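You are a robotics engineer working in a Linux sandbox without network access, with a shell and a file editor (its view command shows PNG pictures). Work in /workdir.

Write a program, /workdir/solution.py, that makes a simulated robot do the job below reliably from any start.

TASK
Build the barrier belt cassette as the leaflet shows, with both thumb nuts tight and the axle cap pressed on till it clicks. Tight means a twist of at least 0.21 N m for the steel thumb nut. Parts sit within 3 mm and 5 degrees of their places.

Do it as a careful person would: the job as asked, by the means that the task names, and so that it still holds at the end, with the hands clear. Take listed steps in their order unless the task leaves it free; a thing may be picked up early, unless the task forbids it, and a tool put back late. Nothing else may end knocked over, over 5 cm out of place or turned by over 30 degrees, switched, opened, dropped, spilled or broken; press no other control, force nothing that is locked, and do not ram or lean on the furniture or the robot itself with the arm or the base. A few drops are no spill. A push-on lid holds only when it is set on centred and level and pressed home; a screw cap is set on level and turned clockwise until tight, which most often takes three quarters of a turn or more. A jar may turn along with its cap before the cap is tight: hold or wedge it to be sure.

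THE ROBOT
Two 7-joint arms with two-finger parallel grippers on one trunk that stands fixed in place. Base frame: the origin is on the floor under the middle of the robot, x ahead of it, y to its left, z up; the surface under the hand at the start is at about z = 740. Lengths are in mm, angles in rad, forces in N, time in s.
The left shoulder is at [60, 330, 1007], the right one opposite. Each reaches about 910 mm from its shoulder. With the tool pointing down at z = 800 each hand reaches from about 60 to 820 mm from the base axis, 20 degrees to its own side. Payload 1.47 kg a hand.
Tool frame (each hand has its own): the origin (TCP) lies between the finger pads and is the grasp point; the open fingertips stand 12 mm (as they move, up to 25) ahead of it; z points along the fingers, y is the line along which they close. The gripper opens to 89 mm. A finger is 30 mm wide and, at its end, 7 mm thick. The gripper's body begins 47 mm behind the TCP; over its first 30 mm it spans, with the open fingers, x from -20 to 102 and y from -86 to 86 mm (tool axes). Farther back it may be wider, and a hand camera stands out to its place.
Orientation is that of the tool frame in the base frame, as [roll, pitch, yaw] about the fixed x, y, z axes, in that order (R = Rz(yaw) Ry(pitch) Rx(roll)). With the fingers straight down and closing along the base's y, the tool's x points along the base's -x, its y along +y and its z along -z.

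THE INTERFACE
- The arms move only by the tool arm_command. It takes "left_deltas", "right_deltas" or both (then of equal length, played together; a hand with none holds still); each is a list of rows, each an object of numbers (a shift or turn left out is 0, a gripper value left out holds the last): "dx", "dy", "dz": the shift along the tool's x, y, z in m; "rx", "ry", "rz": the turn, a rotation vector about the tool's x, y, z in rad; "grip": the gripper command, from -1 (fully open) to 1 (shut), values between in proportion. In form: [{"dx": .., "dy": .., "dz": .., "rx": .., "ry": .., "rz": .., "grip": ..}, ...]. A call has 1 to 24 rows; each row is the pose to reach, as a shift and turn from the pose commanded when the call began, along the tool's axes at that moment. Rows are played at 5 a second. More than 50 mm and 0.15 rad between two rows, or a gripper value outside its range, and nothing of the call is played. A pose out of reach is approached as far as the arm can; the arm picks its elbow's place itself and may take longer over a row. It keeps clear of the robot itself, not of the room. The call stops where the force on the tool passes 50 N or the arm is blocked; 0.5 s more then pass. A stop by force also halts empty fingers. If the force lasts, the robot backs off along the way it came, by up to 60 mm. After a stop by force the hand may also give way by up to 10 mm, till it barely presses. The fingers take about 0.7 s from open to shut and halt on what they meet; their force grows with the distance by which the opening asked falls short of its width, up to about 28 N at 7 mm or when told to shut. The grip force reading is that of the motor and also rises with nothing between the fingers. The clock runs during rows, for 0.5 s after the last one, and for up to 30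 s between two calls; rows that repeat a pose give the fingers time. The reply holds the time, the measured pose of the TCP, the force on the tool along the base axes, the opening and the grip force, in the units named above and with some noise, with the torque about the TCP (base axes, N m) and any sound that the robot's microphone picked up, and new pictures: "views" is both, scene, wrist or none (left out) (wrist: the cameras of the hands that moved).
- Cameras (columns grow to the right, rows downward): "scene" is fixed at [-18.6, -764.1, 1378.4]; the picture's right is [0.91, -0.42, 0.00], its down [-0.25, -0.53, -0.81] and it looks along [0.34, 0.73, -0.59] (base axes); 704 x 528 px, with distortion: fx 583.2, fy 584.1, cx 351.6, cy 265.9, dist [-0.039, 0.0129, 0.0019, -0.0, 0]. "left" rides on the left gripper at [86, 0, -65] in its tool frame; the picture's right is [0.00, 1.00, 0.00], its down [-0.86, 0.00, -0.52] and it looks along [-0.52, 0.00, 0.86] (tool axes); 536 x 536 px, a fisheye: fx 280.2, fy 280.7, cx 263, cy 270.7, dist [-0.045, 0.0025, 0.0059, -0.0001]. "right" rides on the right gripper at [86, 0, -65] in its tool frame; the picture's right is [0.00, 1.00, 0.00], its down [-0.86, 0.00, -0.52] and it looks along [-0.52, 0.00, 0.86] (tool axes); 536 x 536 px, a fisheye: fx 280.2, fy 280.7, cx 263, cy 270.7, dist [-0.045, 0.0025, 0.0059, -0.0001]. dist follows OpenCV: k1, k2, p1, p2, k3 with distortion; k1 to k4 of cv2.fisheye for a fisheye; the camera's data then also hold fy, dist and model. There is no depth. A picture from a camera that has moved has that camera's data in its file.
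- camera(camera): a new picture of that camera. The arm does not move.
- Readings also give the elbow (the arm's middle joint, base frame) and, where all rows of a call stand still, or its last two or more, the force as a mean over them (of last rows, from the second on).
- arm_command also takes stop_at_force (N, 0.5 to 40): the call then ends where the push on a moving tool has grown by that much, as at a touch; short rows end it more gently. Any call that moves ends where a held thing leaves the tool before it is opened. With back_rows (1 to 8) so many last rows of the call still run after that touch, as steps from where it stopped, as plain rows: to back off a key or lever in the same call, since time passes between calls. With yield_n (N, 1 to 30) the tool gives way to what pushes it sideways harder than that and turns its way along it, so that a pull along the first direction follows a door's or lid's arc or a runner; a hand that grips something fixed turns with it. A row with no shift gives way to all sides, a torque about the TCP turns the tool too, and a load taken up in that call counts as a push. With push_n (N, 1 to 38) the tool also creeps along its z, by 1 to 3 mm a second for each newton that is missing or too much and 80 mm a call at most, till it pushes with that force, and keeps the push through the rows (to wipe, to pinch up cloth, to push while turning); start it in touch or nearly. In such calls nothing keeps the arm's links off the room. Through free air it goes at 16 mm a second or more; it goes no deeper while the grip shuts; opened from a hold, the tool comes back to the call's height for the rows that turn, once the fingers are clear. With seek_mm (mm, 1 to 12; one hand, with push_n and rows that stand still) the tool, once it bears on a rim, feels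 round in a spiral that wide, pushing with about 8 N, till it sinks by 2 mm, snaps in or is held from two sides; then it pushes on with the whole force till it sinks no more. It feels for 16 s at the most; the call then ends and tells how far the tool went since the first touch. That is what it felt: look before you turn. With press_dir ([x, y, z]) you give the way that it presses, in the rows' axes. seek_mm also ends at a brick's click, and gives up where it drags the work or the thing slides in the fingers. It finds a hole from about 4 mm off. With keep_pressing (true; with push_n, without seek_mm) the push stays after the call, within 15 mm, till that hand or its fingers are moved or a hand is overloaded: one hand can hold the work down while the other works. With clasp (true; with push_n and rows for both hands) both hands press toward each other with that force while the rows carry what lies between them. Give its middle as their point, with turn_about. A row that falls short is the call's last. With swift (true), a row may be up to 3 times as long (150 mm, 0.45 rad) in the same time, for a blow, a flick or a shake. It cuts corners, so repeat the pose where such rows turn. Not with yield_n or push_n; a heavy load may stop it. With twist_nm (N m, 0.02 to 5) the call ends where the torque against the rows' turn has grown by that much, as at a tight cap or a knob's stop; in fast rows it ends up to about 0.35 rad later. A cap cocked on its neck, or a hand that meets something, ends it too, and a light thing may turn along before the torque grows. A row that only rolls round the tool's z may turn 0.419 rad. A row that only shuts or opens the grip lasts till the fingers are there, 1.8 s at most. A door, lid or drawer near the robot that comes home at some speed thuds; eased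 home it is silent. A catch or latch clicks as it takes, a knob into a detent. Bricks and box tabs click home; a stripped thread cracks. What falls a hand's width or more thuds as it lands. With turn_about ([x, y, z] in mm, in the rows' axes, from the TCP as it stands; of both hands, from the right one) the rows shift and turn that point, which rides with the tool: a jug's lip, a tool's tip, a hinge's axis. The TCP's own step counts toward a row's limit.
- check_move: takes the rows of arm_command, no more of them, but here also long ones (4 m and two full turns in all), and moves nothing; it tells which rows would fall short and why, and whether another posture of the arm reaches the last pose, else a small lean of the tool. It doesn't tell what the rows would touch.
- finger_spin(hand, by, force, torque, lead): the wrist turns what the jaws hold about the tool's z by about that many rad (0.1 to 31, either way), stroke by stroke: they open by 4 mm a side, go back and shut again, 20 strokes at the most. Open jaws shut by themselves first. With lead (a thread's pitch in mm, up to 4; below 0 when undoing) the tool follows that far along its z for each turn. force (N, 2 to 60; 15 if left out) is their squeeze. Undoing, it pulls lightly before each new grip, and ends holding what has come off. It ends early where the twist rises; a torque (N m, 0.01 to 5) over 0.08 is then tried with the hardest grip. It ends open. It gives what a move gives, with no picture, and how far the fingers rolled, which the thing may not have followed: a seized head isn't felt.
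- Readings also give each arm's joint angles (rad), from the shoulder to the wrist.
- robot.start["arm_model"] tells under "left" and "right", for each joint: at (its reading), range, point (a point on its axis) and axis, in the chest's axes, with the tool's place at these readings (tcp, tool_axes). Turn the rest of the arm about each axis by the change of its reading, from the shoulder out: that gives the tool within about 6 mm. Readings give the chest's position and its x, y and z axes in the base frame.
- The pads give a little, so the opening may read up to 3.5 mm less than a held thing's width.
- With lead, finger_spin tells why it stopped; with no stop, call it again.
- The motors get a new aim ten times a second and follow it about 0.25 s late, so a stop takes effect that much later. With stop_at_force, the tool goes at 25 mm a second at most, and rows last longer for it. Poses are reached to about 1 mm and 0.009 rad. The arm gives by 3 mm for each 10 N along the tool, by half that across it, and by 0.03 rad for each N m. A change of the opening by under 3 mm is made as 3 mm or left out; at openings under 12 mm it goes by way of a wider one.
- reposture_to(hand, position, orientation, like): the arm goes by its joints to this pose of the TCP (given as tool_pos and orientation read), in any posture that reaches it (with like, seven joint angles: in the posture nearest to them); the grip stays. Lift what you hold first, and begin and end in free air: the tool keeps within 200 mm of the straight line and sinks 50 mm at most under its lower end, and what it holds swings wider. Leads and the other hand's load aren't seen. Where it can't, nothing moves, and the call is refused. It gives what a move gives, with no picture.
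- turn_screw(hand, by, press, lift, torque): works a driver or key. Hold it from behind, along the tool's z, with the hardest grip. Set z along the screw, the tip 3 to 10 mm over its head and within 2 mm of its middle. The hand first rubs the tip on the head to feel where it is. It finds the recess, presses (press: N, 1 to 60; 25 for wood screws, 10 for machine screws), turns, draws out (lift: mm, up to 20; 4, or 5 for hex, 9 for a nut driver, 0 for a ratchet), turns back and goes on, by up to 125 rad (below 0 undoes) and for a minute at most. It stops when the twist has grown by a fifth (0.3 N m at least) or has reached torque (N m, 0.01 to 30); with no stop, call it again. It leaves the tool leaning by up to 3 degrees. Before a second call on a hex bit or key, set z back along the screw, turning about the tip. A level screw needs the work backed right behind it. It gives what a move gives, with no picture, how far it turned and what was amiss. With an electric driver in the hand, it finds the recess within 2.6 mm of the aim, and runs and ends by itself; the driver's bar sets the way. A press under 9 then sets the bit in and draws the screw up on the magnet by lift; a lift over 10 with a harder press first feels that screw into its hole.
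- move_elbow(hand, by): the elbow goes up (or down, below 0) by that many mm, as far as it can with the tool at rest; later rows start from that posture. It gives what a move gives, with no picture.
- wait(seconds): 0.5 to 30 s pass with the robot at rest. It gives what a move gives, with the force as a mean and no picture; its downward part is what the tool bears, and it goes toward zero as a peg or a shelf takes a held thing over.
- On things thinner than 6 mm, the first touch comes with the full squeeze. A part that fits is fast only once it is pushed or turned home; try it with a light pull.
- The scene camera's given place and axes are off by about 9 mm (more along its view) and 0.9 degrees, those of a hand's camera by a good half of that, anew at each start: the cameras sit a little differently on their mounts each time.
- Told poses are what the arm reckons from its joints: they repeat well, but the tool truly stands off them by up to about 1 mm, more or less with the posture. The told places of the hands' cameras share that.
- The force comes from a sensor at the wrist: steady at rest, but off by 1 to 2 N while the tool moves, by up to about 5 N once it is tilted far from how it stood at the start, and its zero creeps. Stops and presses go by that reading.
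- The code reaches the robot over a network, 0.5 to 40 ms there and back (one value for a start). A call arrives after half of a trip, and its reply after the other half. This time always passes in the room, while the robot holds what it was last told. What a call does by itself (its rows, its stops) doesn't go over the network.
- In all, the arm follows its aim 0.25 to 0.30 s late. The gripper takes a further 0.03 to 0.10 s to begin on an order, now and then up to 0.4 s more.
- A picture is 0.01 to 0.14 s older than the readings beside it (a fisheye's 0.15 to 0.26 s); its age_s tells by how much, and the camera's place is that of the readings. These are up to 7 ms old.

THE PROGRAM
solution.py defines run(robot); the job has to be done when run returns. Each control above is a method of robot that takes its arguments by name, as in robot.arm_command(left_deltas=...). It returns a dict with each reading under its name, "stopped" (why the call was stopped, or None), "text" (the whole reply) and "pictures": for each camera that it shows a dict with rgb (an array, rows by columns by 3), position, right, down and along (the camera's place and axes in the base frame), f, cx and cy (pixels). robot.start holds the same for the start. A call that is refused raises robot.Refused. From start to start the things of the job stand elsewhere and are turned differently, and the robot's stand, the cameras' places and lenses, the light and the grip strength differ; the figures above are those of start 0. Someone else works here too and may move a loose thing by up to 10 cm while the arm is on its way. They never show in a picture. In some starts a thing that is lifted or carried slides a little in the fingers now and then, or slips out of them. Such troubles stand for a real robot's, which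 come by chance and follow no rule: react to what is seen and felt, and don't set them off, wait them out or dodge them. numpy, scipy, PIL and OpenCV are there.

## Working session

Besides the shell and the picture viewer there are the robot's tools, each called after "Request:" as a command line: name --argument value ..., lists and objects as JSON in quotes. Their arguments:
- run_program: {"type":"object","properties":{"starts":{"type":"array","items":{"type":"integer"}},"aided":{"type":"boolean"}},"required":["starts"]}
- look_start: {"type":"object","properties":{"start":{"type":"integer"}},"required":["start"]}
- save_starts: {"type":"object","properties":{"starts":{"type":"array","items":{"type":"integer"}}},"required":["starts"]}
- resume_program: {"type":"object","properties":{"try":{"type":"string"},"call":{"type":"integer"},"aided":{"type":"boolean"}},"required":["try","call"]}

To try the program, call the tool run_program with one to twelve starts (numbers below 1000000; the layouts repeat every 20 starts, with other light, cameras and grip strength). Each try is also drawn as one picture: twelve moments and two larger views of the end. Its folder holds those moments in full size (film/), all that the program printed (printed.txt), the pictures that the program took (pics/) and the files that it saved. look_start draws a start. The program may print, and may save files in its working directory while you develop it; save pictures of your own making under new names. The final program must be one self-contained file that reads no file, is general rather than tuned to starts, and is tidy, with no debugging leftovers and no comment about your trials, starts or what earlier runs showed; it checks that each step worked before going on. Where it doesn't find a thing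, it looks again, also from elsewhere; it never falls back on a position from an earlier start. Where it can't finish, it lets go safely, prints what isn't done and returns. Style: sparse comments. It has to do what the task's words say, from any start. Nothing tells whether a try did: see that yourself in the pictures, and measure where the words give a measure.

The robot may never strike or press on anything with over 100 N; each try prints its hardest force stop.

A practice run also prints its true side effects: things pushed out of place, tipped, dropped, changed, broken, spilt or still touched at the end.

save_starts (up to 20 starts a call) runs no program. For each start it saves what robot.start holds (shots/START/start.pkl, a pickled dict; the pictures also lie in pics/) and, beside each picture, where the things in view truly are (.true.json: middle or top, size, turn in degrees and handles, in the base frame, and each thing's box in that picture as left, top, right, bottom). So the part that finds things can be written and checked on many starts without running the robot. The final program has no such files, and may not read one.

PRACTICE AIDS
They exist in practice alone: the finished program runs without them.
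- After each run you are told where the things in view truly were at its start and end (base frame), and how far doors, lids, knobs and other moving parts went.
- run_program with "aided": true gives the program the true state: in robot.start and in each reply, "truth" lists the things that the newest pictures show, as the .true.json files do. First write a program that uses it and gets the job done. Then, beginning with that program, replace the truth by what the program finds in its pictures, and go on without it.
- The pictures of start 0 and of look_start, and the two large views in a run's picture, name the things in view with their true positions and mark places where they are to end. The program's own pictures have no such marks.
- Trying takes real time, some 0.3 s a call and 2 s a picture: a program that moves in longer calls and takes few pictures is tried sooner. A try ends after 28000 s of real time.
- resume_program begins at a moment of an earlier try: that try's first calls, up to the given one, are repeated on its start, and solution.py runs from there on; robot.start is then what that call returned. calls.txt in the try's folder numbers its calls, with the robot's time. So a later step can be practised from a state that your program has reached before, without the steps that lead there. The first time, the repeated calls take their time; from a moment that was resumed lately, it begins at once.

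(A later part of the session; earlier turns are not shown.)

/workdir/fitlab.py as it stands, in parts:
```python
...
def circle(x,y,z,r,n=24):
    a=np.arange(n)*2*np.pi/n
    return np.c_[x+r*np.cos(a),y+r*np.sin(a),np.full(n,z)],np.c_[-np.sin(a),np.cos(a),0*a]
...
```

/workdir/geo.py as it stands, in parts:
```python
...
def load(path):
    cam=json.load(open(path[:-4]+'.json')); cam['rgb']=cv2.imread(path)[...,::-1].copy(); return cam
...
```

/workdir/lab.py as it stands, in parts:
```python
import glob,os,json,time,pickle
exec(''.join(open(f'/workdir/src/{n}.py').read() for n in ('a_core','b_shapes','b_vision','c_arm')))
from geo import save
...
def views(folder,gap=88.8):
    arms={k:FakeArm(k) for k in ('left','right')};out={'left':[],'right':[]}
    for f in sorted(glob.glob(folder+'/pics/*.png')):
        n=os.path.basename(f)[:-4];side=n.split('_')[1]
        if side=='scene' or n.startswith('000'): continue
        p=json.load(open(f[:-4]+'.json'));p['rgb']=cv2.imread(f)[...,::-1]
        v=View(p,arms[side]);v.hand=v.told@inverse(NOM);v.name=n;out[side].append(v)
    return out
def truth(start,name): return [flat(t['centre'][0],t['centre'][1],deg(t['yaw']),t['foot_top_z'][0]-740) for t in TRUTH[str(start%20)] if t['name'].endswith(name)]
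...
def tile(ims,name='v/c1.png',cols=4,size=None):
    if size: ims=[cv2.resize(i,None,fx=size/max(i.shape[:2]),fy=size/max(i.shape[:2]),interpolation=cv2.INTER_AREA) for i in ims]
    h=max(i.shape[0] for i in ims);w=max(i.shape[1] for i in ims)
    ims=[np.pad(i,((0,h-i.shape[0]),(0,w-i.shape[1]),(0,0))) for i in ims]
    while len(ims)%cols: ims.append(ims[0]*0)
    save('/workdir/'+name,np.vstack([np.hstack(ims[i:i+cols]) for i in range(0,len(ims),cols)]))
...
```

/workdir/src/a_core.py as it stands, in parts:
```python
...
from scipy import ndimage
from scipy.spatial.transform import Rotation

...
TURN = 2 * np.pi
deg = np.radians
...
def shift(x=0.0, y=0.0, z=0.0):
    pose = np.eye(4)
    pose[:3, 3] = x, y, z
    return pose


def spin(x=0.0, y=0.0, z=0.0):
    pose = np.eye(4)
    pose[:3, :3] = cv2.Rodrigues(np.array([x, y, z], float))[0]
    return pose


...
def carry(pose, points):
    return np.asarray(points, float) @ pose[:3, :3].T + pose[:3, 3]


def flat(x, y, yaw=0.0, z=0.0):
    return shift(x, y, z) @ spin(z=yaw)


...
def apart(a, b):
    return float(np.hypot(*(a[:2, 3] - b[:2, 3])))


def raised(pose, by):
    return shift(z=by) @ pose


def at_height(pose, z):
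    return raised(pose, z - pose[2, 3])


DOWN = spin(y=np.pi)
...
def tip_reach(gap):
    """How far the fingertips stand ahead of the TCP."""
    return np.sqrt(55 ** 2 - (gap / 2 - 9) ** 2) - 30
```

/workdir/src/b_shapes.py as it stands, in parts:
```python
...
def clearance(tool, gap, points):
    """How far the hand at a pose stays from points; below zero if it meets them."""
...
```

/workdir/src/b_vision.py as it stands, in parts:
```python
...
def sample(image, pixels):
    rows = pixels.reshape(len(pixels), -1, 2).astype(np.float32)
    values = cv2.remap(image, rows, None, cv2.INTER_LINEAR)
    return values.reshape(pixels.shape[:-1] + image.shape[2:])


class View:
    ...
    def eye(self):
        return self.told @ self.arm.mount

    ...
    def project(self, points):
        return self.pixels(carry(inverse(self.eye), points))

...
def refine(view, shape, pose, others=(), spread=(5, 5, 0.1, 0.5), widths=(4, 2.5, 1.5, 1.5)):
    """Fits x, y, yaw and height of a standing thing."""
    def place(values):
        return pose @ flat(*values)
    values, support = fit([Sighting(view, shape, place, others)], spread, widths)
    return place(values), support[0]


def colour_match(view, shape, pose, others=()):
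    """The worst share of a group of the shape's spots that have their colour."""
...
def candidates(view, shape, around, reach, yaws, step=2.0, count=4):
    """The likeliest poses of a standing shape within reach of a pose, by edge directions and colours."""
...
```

View /workdir/start0/pics/000_scene.png

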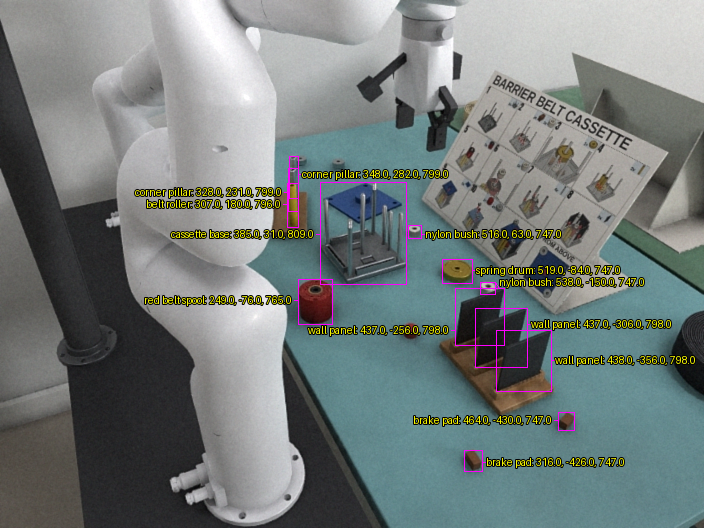

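```bash
cd /workdir && cat t4.py t7.py; ls runs/007_start20 runs/007_start20/pics; cat runs/007_start20/calls.txt | cut -c1-200 | head -50; ls v; python3 - <<'E'
import json,numpy as np
T=json.load(open('/workdir/truth20.json'))
for s in range(20):
    t=T[str(s)]
    print(s,len(t),[(x['name'][:8],int(x['centre'][0]),int(x['centre'][1]),int(x['yaw'])) for x in t if x['name'] in('cassette base','red belt spool') or 'lid' in x['name']])
print(sorted({x['name'] for t in T.values() for x in t}))
E
```

```text
from lab import *
import sys
M=pickle.load(open('cal7.pkl','rb'));S={}
YAWS={'pad':np.arange(12)*np.pi/12,'panel':np.arange(36)*np.pi/36,'lid':np.arange(18)*np.pi/36}
for s in range(20,30):
    V=views(f'runs/007_start{s}');t0=time.time()
    for side in V:
        V[side][0].arm.mount=M[s,side][0]
        for v in V[side][:-4]:
            for k in SHAPES:
                if k=='base': continue
                z=12 if k in('roller','pillar','panel') else 0
                c=v.eye[:3,3]-v.hand[:3,0]*50
                for p,sc in candidates(v,SHAPES[k],shift(c[0],c[1],z),230,YAWS.get(k,[0]),count=6):
                    q,sup=refine(v,SHAPES[k],p,spread=(3,3,.1 if k in YAWS else 1e-3,.3),widths=(2.5,1.5))
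                    S.setdefault(k,[]).append((s,v.name,q,sc,sup,colour_match(v,SHAPES[k],q)))
    print(s,time.time()-t0)
pickle.dump(S,open('cand.pkl','wb'))
from lab import *
from scipy.optimize import differential_evolution
rods=[(0,0,138)]+[(x,y,126 if (x,y) in STUDS else 114) for x,y in CORNERS]+[(x,y,96) for x,y in PINS]
P=np.array([(x,y,z,4) for x,y,t in rods for z in np.arange(t-4,12,-3)]+[(s*(48.15+k),y,23.8,0) for s in(-1,1) for k in (0,3,6,8) for y in np.arange(-40,40,1.5)]+[(s*48.15,y,z,0) for s in(-1,1) for z in (21,18) for y in np.arange(-40,40,1.5)])
def rb(q,c,h,r):
    o=np.abs(q-c)-(np.array(h)-r);return np.linalg.norm(o.clip(0),axis=1)+o.max(1).clip(None,0)-r
def sdf(q,gap):
    tip=tip_reach(gap);half=gap/2;z=q[:,2]
    lo=np.interp(-z,[47,77,96,120],[-17.5,-22,-27,-31]);hi=np.interp(-z,[47,77,96,120],[26.5,29,31,33])
    o=np.c_[np.abs(q[:,0]-(lo+hi)/2)-(hi-lo)/2,np.abs(q[:,1])-52,z+47]+6
    D={'body':np.linalg.norm(o.clip(0),axis=1)+o.max(1).clip(None,0)-6,'box':rb(q,(-42,0,-100),(12,15,20),0)}
    a=q.copy();a[:,1]=abs(a[:,1])
    D['fing']=rb(a,(0,half+3.5,tip-21),(15,3.5,21),0);D['back']=rb(a,(0,half+10,tip-24.5),(8,3,17.5),0)
    D['knuck']=rb(a,(0,half+11,tip-55),(14,8,15),2);D['link']=np.minimum(rb(a,(0,half+24,tip-53),(7,10,7),0),rb(a,(0,half+33,tip-78),(7,19,18),0))
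    return D
def tool(sx,x,z0,up):
    phi,tilt,off,roll=x
    w=12*abs(np.sin(deg(phi)))+20*abs(np.cos(deg(phi)))
    return flat(25*sx,0,deg(phi),z0+up)@DOWN@spin(x=deg(roll))@spin(y=deg(tilt))@shift(-off,0,-tip_reach(w)),w
def per(sx,x,z0,up):
    T,w=tool(sx,x,z0,up);q=carry(inverse(T),P[:,:3])
    return {k:(d-P[:,3]) for k,d in sdf(q,w+1).items()}
def cost(x,*a): return -min(d.min() for d in per(a[0],x,*a[1:]).values())
if __name__=='__main__':
  for z0,up in ((13,8),(14,10),(17,9.5),(20,9.5)):
    for sx in (1,-1):
        for c in (45,135,225,315):
            r=differential_evolution(cost,[(c-30,c+30),(-18,18),(-10,10),(-4,4)],args=(sx,z0,up),maxiter=40,popsize=12,seed=1,tol=.001,polish=False)
            D=per(sx,r.x,z0,up)
            print(z0,up,sx,r.x.round(1),round(-r.fun,1),{k:(float(d.min().round(1)),*P[d.argmin(),:2].astype(int).tolist()) for k,d in D.items() if d.min()<-r.fun+1.5})
runs/007_start20:
calls.txt
film
film.png
pics
printed.txt
solution.py

runs/007_start20/pics:
000_left.json
000_left.png
000_right.json
000_right.png
000_scene.json
000_scene.png
006_right.json
006_right.png
010_right.json
010_right.png
013_right.json
013_right.png
017_right.json
017_right.png
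021_right.json
021_right.png
024_right.json
024_right.png
026_right.json
026_right.png
029_right.json
029_right.png
035_left.json
035_left.png
038_left.json
038_left.png
042_left.json
042_left.png
046_left.json
046_left.png
049_left.json
049_left.png
051_left.json
051_left.png
054_left.json
054_left.png
1 3.8 s reposture_to
2 7.1 s reposture_to
3 9.7 s reposture_to
4 10.5 s arm_command
5 10.5 s camera
6 12.1 s reposture_to
7 12.8 s arm_command
8 12.8 s camera
9 14.1 s reposture_to
10 14.8 s arm_command
11 14.9 s camera
12 17.1 s reposture_to
13 18.6 s arm_command
14 18.6 s camera
15 24.0 s arm_command
16 26.9 s arm_command
17 27.0 s camera
18 29.9 s arm_command
19 29.9 s camera
20 32.9 s arm_command
21 32.9 s camera
22 35.9 s arm_command
23 35.9 s camera
24 37.0 s arm_command
25 40.6 s reposture_to
26 43.5 s reposture_to
27 44.3 s arm_command
28 44.3 s camera
29 46.5 s reposture_to
30 48.0 s arm_command
31 48.0 s camera
32 49.5 s reposture_to
33 50.2 s arm_command
34 50.2 s camera
35 55.6 s arm_command
36 58.3 s arm_command
37 58.3 s camera
38 61.3 s arm_command
39 61.3 s camera
40 64.3 s arm_command
41 64.3 s camera
42 67.2 s arm_command
43 67.2 s camera
44 68.6 s arm_command
45 71.8 s reposture_to
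c1.png
c2.png
crop.png
leaf_130.png
leaf_215.png
leaf_60.png
leaf_all.png
rights.png
scenes0.png
scenes1.png
scenes2.png
scenes3.png
sheet.png
0 16 [('cassette', 385, 31, 91), ('red belt', 249, -76, -55)]
1 16 [('cassette', 504, 40, -166), ('red belt', 356, 46, 117)]
2 16 [('cassette', 343, -160, -63), ('red belt', 498, -280, -58)]
3 16 [('cassette', 548, 37, -170), ('red belt', 671, -239, -174)]
4 16 [('cassette', 356, 41, -88), ('red belt', 477, 82, 171)]
5 16 [('cassette', 362, -212, 83), ('red belt', 442, -28, 160)]
6 16 [('cassette', 302, -49, 173), ('red belt', 541, -149, 8)]
7 16 [('cassette', 400, 108, 88), ('red belt', 573, 137, -130)]
8 16 [('cassette', 498, 49, 82), ('red belt', 570, -159, 111)]
9 16 [('cassette', 522, -113, 88), ('red belt', 408, -297, 144)]
10 16 [('cassette', 388, 0, -89), ('red belt', 523, -148, -79)]
11 16 [('cassette', 469, -107, -150), ('red belt', 650, -121, -10)]
12 16 [('cassette', 449, -19, -167), ('red belt', 611, -294, 15)]
13 16 [('cassette', 413, -92, 117), ('red belt', 600, -201, -67)]
14 16 [('cassette', 323, -75, -171), ('red belt', 325, -415, -134)]
15 16 [('cassette', 483, -117, 91), ('red belt', 593, -195, -170)]
16 16 [('cassette', 380, -125, -103), ('red belt', 256, -516, 147)]
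17 16 [('cassette', 543, -56, 121), ('red belt', 554, -224, -132)]
18 16 [('cassette', 516, -51, 82), ('red belt', 544, -426, 52)]
19 16 [('cassette', 453, -49, 88), ('red belt', 503, -162, 83)]
['belt roller', 'brake pad', 'cassette base', 'corner pillar', 'nylon bush', 'red belt spool', 'spring drum', 'wall panel']
```

View /workdir/v/leaf_all.png

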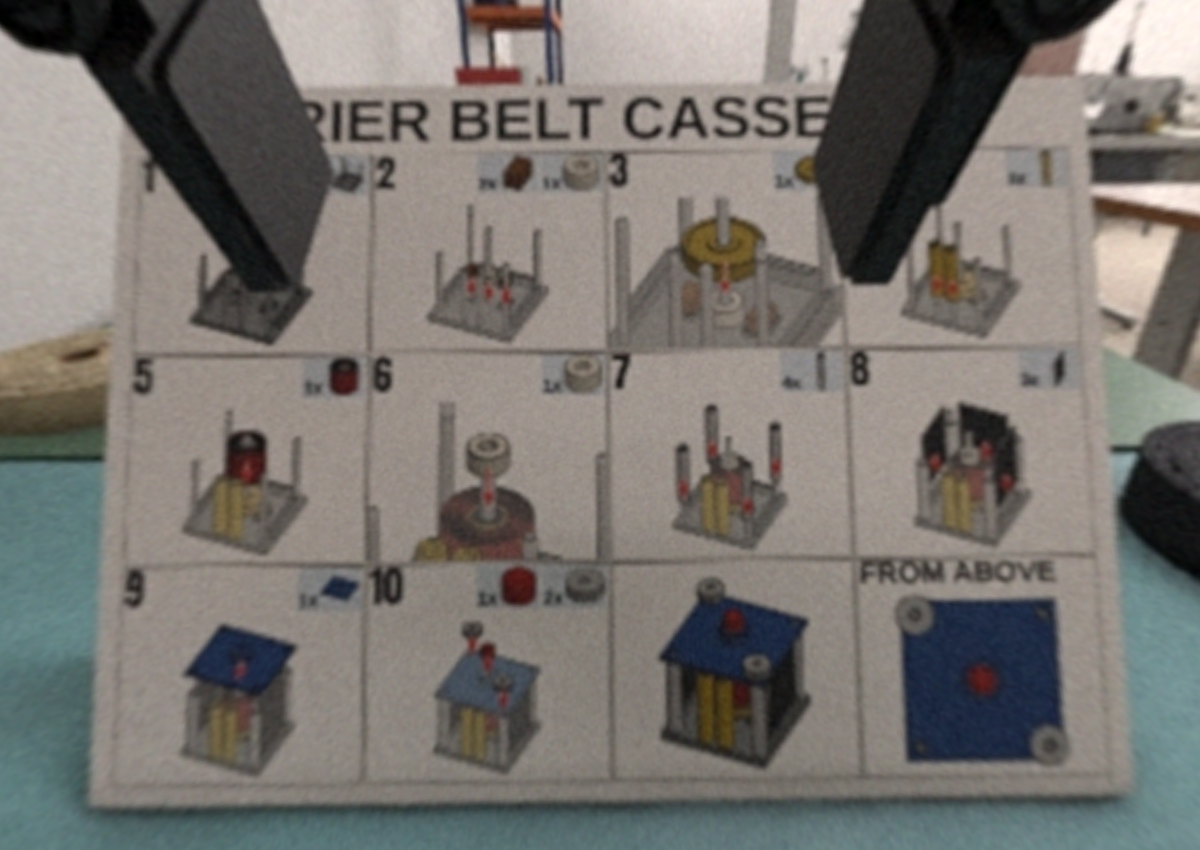

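```bash
cd /workdir && python3 - <<'E'
from lab import *
V=views('runs/007_start20')
ims=[v.image.clip(0,255).astype(np.uint8) for v in V['right'][:4]+V['left'][:3]+V['right'][4:6]]
tile(ims,cols=3)
E
cat runs/007_start20/printed.txt | head -5
```

```text
True True
right 10.5 [ 379.7 -383.8 1050.1] [-0.187 -0.532  0.017  2.295  0.005  1.377  1.395] [ -41.1 -309.9 1286.2]
right 12.8 [ 560.  -313.8 1049.9] [0.01  0.07  0.021 1.721 0.002 1.349 1.6  ] [ 133.1 -327.9 1296. ]
right 14.8 [ 559.7  -64.1 1049.6] [ 0.476  0.312  0.017  1.405 -0.007  1.426  2.065] [ 184.1 -264.9 1270. ]
right 18.6 [ 379.7  -64.1 1049.9] [ 0.66  -0.215  0.031  2.03   0.005  1.326  2.258] [  50.  -336.2 1303.8]
```

View /workdir/v/c1.png

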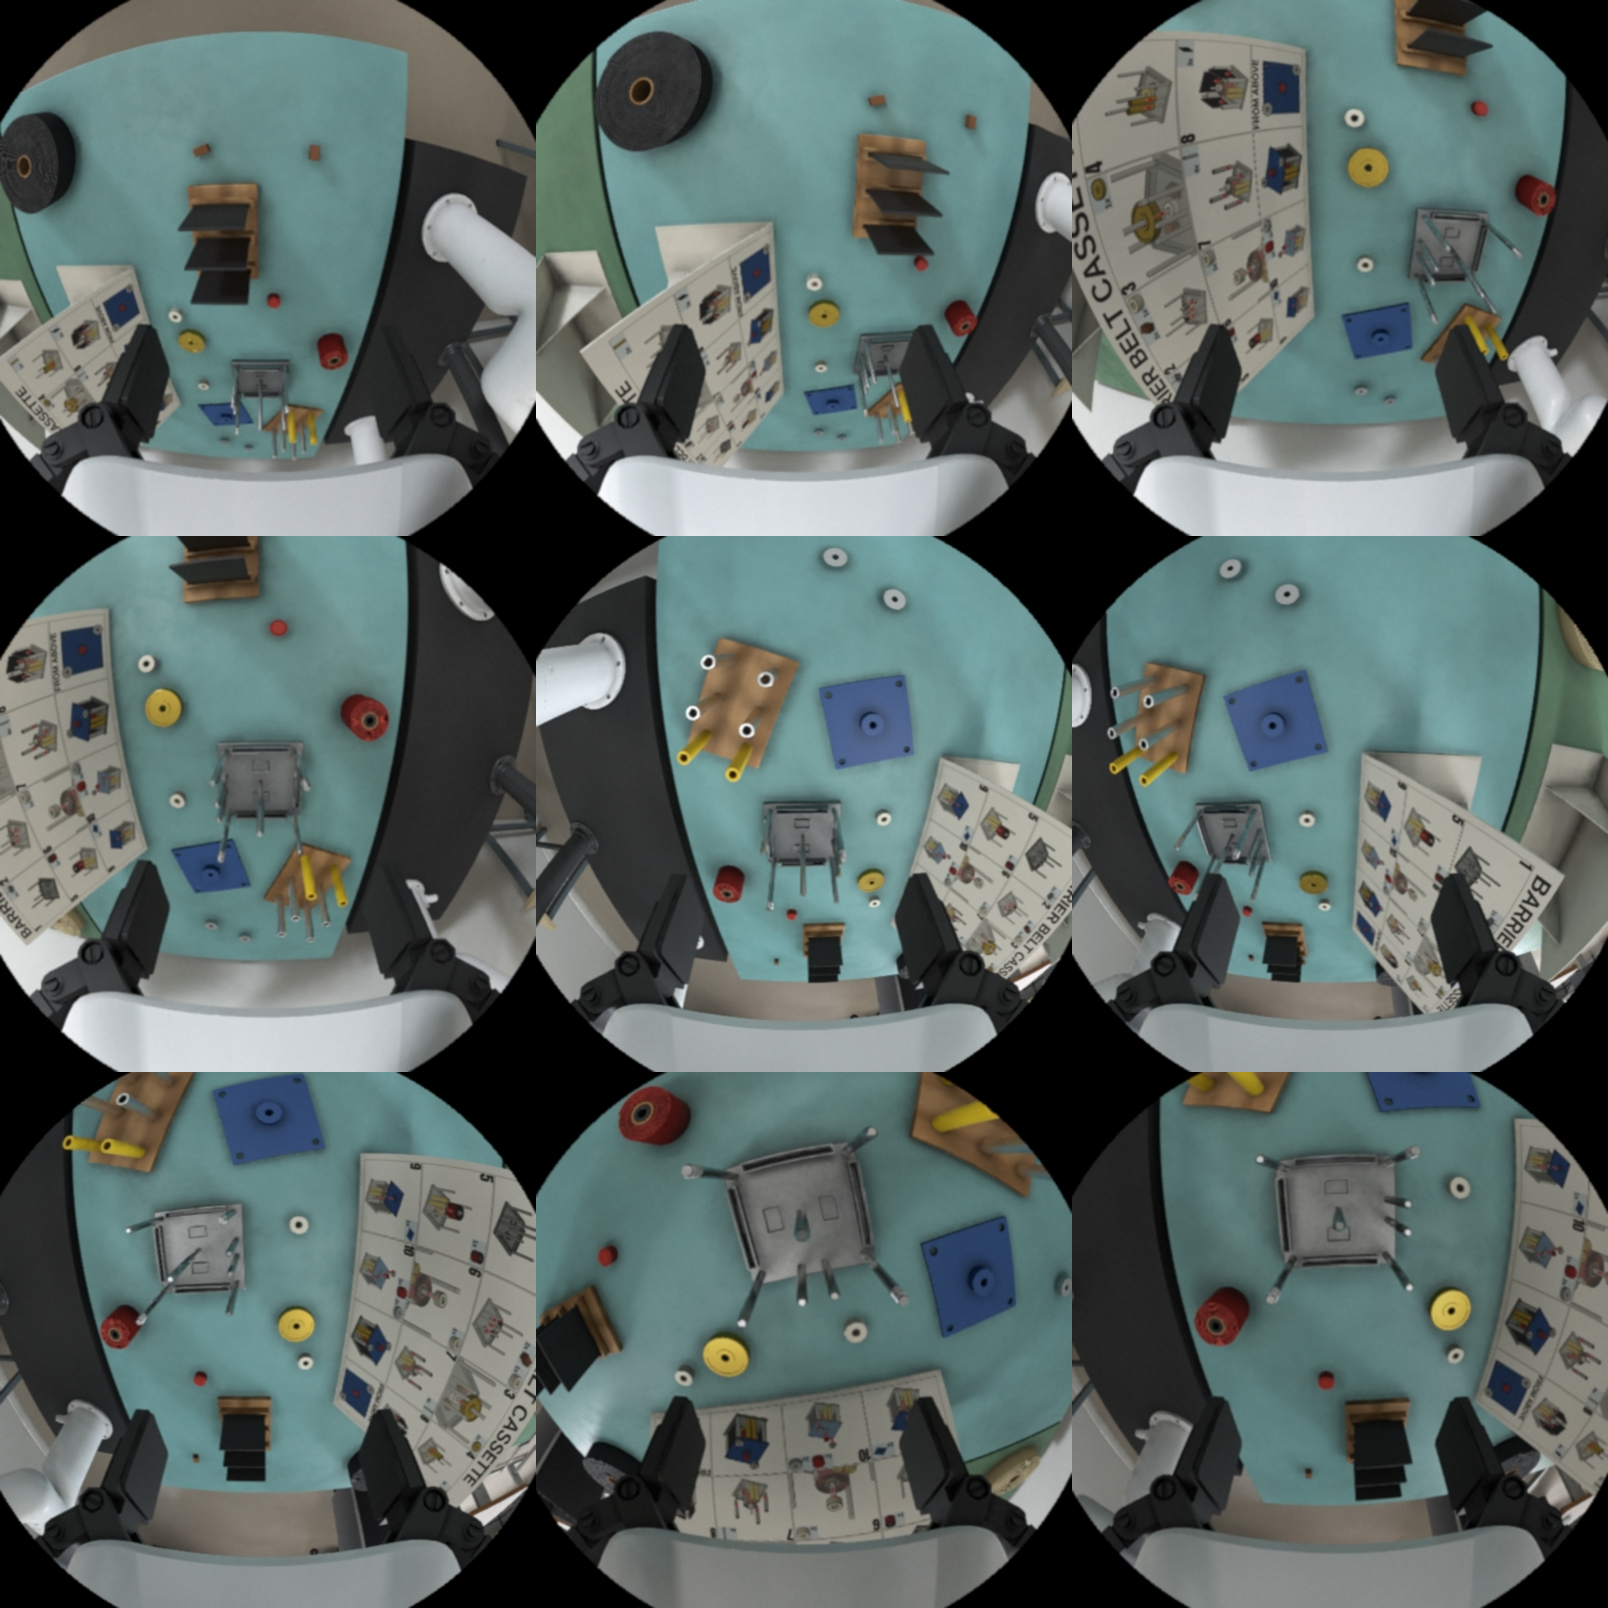

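```bash
cd /workdir && python3 - <<'E'
from lab import *
s=pickle.load(open('shots/0/start.pkl','rb'))
print([j['range'] for j in (s['arm_model']['right']['joints'] if 'joints' in s['arm_model']['right'] else s['arm_model']['right'])] if not isinstance(s['arm_model']['right'],str) else s['arm_model'])
print([k for k in s])
S=pickle.load(open('cand.pkl','rb'))
for k in ('lid','nut','cap','panel'):
    L=S[k]
    print(k)
    for st in range(20,30):
        l=sorted([x for x in L if x[0]==st],key=lambda x:-x[3]*x[4]*x[5]);out=[]
        for x in l:
            if all(apart(x[2],o[2])>(25 if k=='panel' else 15) for o in out): out.append(x)
        print('  ',[(round(float(x[3]*x[4]*x[5]),2),int(x[2][0,3]),int(x[2][1,3])) for x in out[:{'lid':2,'nut':4,'cap':2,'panel':5}[k]]])
E
```

```text
Traceback (most recent call last):
  File "<stdin>", line 3, in <module>
TypeError: string indices must be integers, not 'str'
```

```bash
cd /workdir && python3 - <<'E'
from lab import *
s=pickle.load(open('shots/0/start.pkl','rb'))
print(str(s['arm_model']['right'])[:1300])
print([k for k in s])
S=pickle.load(open('cand.pkl','rb'))
for k in ('lid','nut','cap','panel'):
    L=S[k]
    print(k)
    for st in range(20,26):
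        l=sorted([x for x in L if x[0]==st],key=lambda x:-x[3]*x[4]*x[5]);out=[]
        for x in l:
            if all(apart(x[2],o[2])>(25 if k=='panel' else 15) for o in out): out.append(x)
        print('  ',[(round(float(x[3]*x[4]*x[5]),2),int(x[2][0,3]),int(x[2][1,3])) for x in out[:{'lid':2,'nut':4,'cap':2,'panel':5}[k]]])
E
```

```text
{'at': [0.36181, 0.12654, 0.32097, 1.81008, -0.04136, 1.21073, -2.44922], 'range': [[-3.05433, 3.05433], [-2.02458, 2.05949], [-3.05433, 3.05433], [-0.05236, 3.15905], [-3.05433, 3.05433], [-1.65806, 3.10669], [-3.05433, 3.05433]], 'point': [[60.0, -330.0, 0.0], [60.0, -330.0, 0.0], [94.6, -316.9, 290.7], [134.9, -283.9, 284.4], [404.1, -63.6, 236.5], [404.1, -63.6, 236.5], [462.5, -14.7, 139.6]], 'axis': [[0.0, 0.0, 1.0], [-0.354, 0.9352, 0.0], [0.1181, 0.0447, 0.992], [-0.6287, 0.7766, 0.0398], [0.7188, 0.5999, -0.3515], [-0.6404, 0.768, 0.0011], [0.0, 0.0015, -1.0]], 'slides': [False, False, False, False, False, False, False], 'tcp': [462.5, -14.5, -10.2], 'tool_axes': [[-1.0, -0.0026, 0.0], [-0.0026, 1.0, 0.0015], [0.0, 0.0015, -1.0]]}
['stopped', 'text', 'time_s', 'left_tool_pos', 'left_orientation', 'left_contact_force', 'left_torque', 'left_finger_gap', 'left_grasp_force', 'left_joint angles', 'left_elbow', 'right_tool_pos', 'right_orientation', 'right_contact_force', 'right_torque', 'right_finger_gap', 'right_grasp_force', 'right_joint angles', 'right_elbow', 'chest position', 'chest axes', 'pictures', 'arm_model']
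lid
   [(1.54, 477, 216), (0.17, 462, 212)]
   [(1.54, 552, 219), (0.21, 534, 222)]
   [(1.48, 475, 47), (0.24, 475, 30)]
   [(1.56, 623, 269), (0.19, 626, 253)]
   [(1.49, 510, 199), (0.2, 514, 214)]
   [(1.32, 576, 102), (0.23, 572, 83)]
nut
   [(1.75, 501, 393), (1.73, 425, 446), (0.52, 536, -150), (0.52, 516, 60)]
   [(1.71, 248, 14), (1.68, 500, 386), (0.73, 509, -249), (0.53, 239, -338)]
   [(1.69, 335, 291), (1.69, 453, 163), (0.84, 336, -545), (0.59, 315, -467)]
   [(1.74, 392, 320), (1.72, 601, 427), (0.78, 387, 38), (0.63, 420, -42)]
   [(1.78, 452, 325), (1.72, 382, 331), (0.57, 472, -201), (0.52, 550, -26)]
   [(1.73, 408, 61), (1.71, 282, 339), (0.64, 527, -132), (0.54, 301, 6)]
cap
   [(1.8, 363, -186), (0.18, 222, -83)]
   [(1.82, 563, -410), (0.21, 355, 25)]
   [(1.56, 476, -139), (0.26, 493, -307)]
   [(1.43, 585, -66), (0.23, 667, -208)]
   [(1.61, 451, -96), (0.24, 506, 68)]
   [(1.47, 377, -347), (0.22, 466, -24)]
panel
   [(1.05, 437, -356), (0.9, 436, -255), (0.75, 438, -305), (0.34, 387, -346), (0.34, 345, 312)]
   [(1.25, 391, -236), (1.15, 377, -136), (1.08, 385, -186), (0.41, 411, -166), (0.36, 320, 299)]
   [(1.21, 460, -540), (1.04, 438, -442), (0.88, 448, -491), (0.34, 311, 120), (0.01, 155, -460)]
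   [(1.39, 555, -251), (0.88, 554, -199), (0.6, 551, -302), (0.43, 524, -233), (0.16, 458, 171)]
   [(1.32, 378, -344), (0.68, 403, -387), (0.54, 375, -287), (0.42, 308, 297), (0.22, 340, 296)]
   [(1.41, 514, -302), (1.05, 504, -251), (0.97, 523, -350), (0.34, 462, 197), (0.31, 422, 286)]
```

```bash
cd /workdir && sed -i '/self.raw = /d' src/b_vision.py && cat > src/d_bench.py <<'E'


# The parts and their places

Hold = namedtuple('Hold', 'tool width')


def grasp(width, tip, turn=0, tilt=0, roll=0, off=0):
    """The tool's pose on a part, with the fingertips at a height over the part's foot. Angles in degrees."""
    lean = spin(x=deg(roll)) @ spin(y=deg(tilt))
    return Hold(flat(0, 0, deg(turn), tip) @ DOWN @ lean @ shift(-off, 0, -tip_reach(width)), width)


Kind = namedtuple('Kind', 'turns foot merit holds')
ROUND = 24
KINDS = {
    # The hand only fits between the rods if it takes a pad across its corners.
    'pad': Kind(2, 0, 0.6, [grasp(23.3, 8.5, 28, 11.5, 3, -1.5), grasp(23.3, 8.5, 150, 9.6, -3.5, -1.3)]),
    'bush': Kind(ROUND, 0, 1.35, [grasp(23.8, 6)]),
    'drum': Kind(ROUND, 0, 0.8, [grasp(52.8, 4)]),
    'roller': Kind(ROUND, 12, 0.9, [grasp(16.6, 68)]),
    'spool': Kind(ROUND, 0, 0.6, [grasp(55, 35)]),
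    'pillar': Kind(ROUND, 12, 0.9, [grasp(15.6, 72)]),
    'panel': Kind(2, 12, 0.5, [grasp(4, 70)]),
    'lid': Kind(4, 0, 0.8, [grasp(31.4, 8.5, turn) for turn in (0, 30, 60)]),
    'nut': Kind(ROUND, 0, 1.2, [grasp(29, 5)]),
    'cap': Kind(ROUND, 0, 0.8, [grasp(22, 4)]),
}

Step = namedtuple('Step', 'kind seat entry')
STEPS = [
    *(Step('pad', shift(x, 0, PLATE), POCKET_TOP) for x in (25, -25)),
    Step('bush', shift(z=PLATE), AXLE_TOP),
    Step('drum', shift(z=26), AXLE_TOP),
    *(Step('roller', shift(*at, PLATE), PIN_TOP) for at in PINS),
    Step('spool', shift(z=39.5), AXLE_TOP),
    Step('bush', shift(z=89.5), AXLE_TOP),
    *(Step('pillar', shift(*at, PLATE), STUD_TOP if at in STUDS else ROD_TOP) for at in CORNERS),
    *(Step('panel', raised(slot, PLATE), SLOT_TOP) for slot in SLOTS),
    Step('lid', shift(z=105.5), AXLE_TOP - 1),
    *(Step('nut', shift(*at, 111.5), STUD_TOP) for at in STUDS),
    Step('cap', shift(z=125.5), AXLE_TOP),
]


@dataclass(eq=False)
class Thing:
    kind: str
    pose: np.ndarray
    merit: float = 0.0

    @property
    def shape(self):
        return SHAPES[self.kind]

    @property
    def cloud(self):
        return carry(self.pose, self.shape.cloud)


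def sight(view, kind, around, reach, others=(), count=6):
    """The parts of a kind that a view seems to show, the surest first; a merit over 1 is a find."""
    shape, (turns, foot, merit, _) = SHAPES[kind], KINDS[kind]
    yaws = [0] if turns == ROUND else np.arange(0, TURN / turns, deg(15 if kind == 'pad' else 5))
    things = []
    for pose, score in candidates(view, shape, shift(*around[:2, 3], foot), reach, yaws, count=count):
        pose, support = refine(view, shape, pose, others, (3, 3, 0.1 if turns < ROUND else 1e-4, 0.3), (2.5, 1.5))
        things.append(Thing(kind, at_height(pose, foot), score * support * colour_match(view, shape, pose, others) / merit))
    return sorted(things, key=lambda thing: -thing.merit)


def overlap(a, b):
    """Whether two sightings claim the same room."""
    return any(np.hypot(*(one.cloud[:, :2] - other.pose[:2, 3]).T).min() < 14 for one, other in ((a, b), (b, a)))


def carve(views):
    """Points on whatever stands on or beside the table: all room through which no view saw the table."""
    grid = np.stack(np.meshgrid(np.arange(100, 900, 10), np.arange(-800, 700, 10), np.arange(0, 260, 20),
                                indexing='ij'), -1).astype(float)
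    free = np.zeros(grid.shape[:3], bool)
    for view in views:
        ground = np.maximum(view.colours['table'], view.colours['brown']) > 0.5
        ground = ndimage.binary_opening(ground, iterations=2).astype(np.float32)
        free |= sample(ground, view.project(grid)) > 0.5
    before_table = (np.cumsum(free[:, :, 0], axis=0) == 0) & free[:, :, 0].any(0)
    solid = (np.cumsum(free, axis=2) == 0) & ~before_table[..., None]
    return grid[solid & ~ndimage.binary_erosion(solid, border_value=1)]


class Bench:
    """What is known about the table: the loose parts, the cassette so far, and the rest."""

    def __init__(self):
        self.things, self.clutter = [], np.zeros((0, 3))
        self.base, self.built = None, SHAPES['base']

    def register(self, views, kinds):
        seen = [thing for view in views for kind in kinds
                for thing in sight(view, kind, shift(*view.eye[:3, 3] - 50 * view.hand[:3, 0]), 230)]
        self.things = [thing for thing in self.things if thing.kind not in kinds]
        for thing in sorted(seen, key=lambda thing: -thing.merit):
            if thing.merit > 0.8 and apart(thing.pose, self.base) > 65 and not any(
                    overlap(thing, other) for other in self.things):
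                self.things.append(thing)

    def map_clutter(self, views):
        points = carve(views)
        known = np.vstack([carry(self.base, self.built.cloud)] + [thing.cloud for thing in self.things])
        self.clutter = points[cKDTree(known[:, :2]).query(points[:, :2])[0] > 24]

    def around(self, thing):
        """The things near one, as (shape, pose)."""
        near = [(other.shape, other.pose) for other in self.things if other is not thing] + [(self.built, self.base)]
        return [(shape, pose) for shape, pose in near if apart(pose, thing.pose) < 220]

    def room(self, tool, gap, others):
        """A rating of the room that the hand has at a pose."""
        points = np.vstack([np.zeros((0, 3))] + [carry(pose, shape.cloud) for shape, pose in others])
        return 2 * min(clearance(tool, gap, points), 12) + min(clearance(tool, gap, self.clutter), 20)
E
sed -i 's/^from scipy.spatial.transform import Rotation/from scipy.spatial import cKDTree\nfrom scipy.spatial.transform import Rotation/' src/a_core.py
sed -i "s/('a_core','b_shapes','b_vision','c_arm')/('a_core','b_shapes','b_vision','c_arm','d_bench')/" lab.py
cat > t8.py <<'E'
from lab import *
M=pickle.load(open('cal7.pkl','rb'));ims=[];B={}
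for s in range(20,30):
    V=views(f'runs/007_start{s}');t0=time.time()
    for side in V: V[side][0].arm.mount=M[s,side][0]
    b=Bench();b.base=truth(s,'base')[0]
    b.register(V['left'][:-4]+V['right'][:-4],list(KINDS));t1=time.time()
    b.map_clutter(V['left']+V['right'])
    from collections import Counter
    print(s,round(t1-t0),round(time.time()-t1,1),len(b.clutter),{k:sorted([round(float(t.merit),1) for t in b.things if t.kind==k]) for k in KINDS if sum(t.kind==k and t.merit>1 for t in b.things)!=sum(x.kind==k for x in STEPS) or any(t.kind==k and t.merit<1.1 for t in b.things)})
    im=np.zeros((400,750,3),np.uint8)
    for x,y,z in b.clutter[np.argsort(b.clutter[:,2])]: cv2.circle(im,(int((700-y)/2),int((900-x)/2)),2,(int(60+z*.75),)*3,-1)
    for x,y,z in np.vstack([t.cloud for t in b.things]+[carry(b.base,b.built.cloud)]): im[int((900-x)/2),int((700-y)/2)]=(255,80,80)
    ims.append(im);B[s]=b
tile(ims,cols=2);pickle.dump(B,open('bench7.pkl','wb'))
E
python3 t8.py
```

```text
20 5 0.2 9627 {}
21 5 0.2 6935 {'pad': [0.8, 1.9, 2.3]}
22 6 0.2 8247 {}
23 6 0.2 5377 {}
24 5 0.2 6736 {'panel': [0.8, 1.1, 1.4, 2.6]}
25 5 0.2 5809 {}
26 5 0.2 8448 {}
27 5 0.2 7020 {}
28 5 0.2 4935 {'pad': [0.9, 2.2, 2.7], 'bush': [0.8, 0.8, 1.3, 1.3], 'panel': [0.8, 2.1, 2.2, 3.1]}
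29 6 0.2 5594 {'panel': [0.8, 1.4, 1.8, 1.9]}
```

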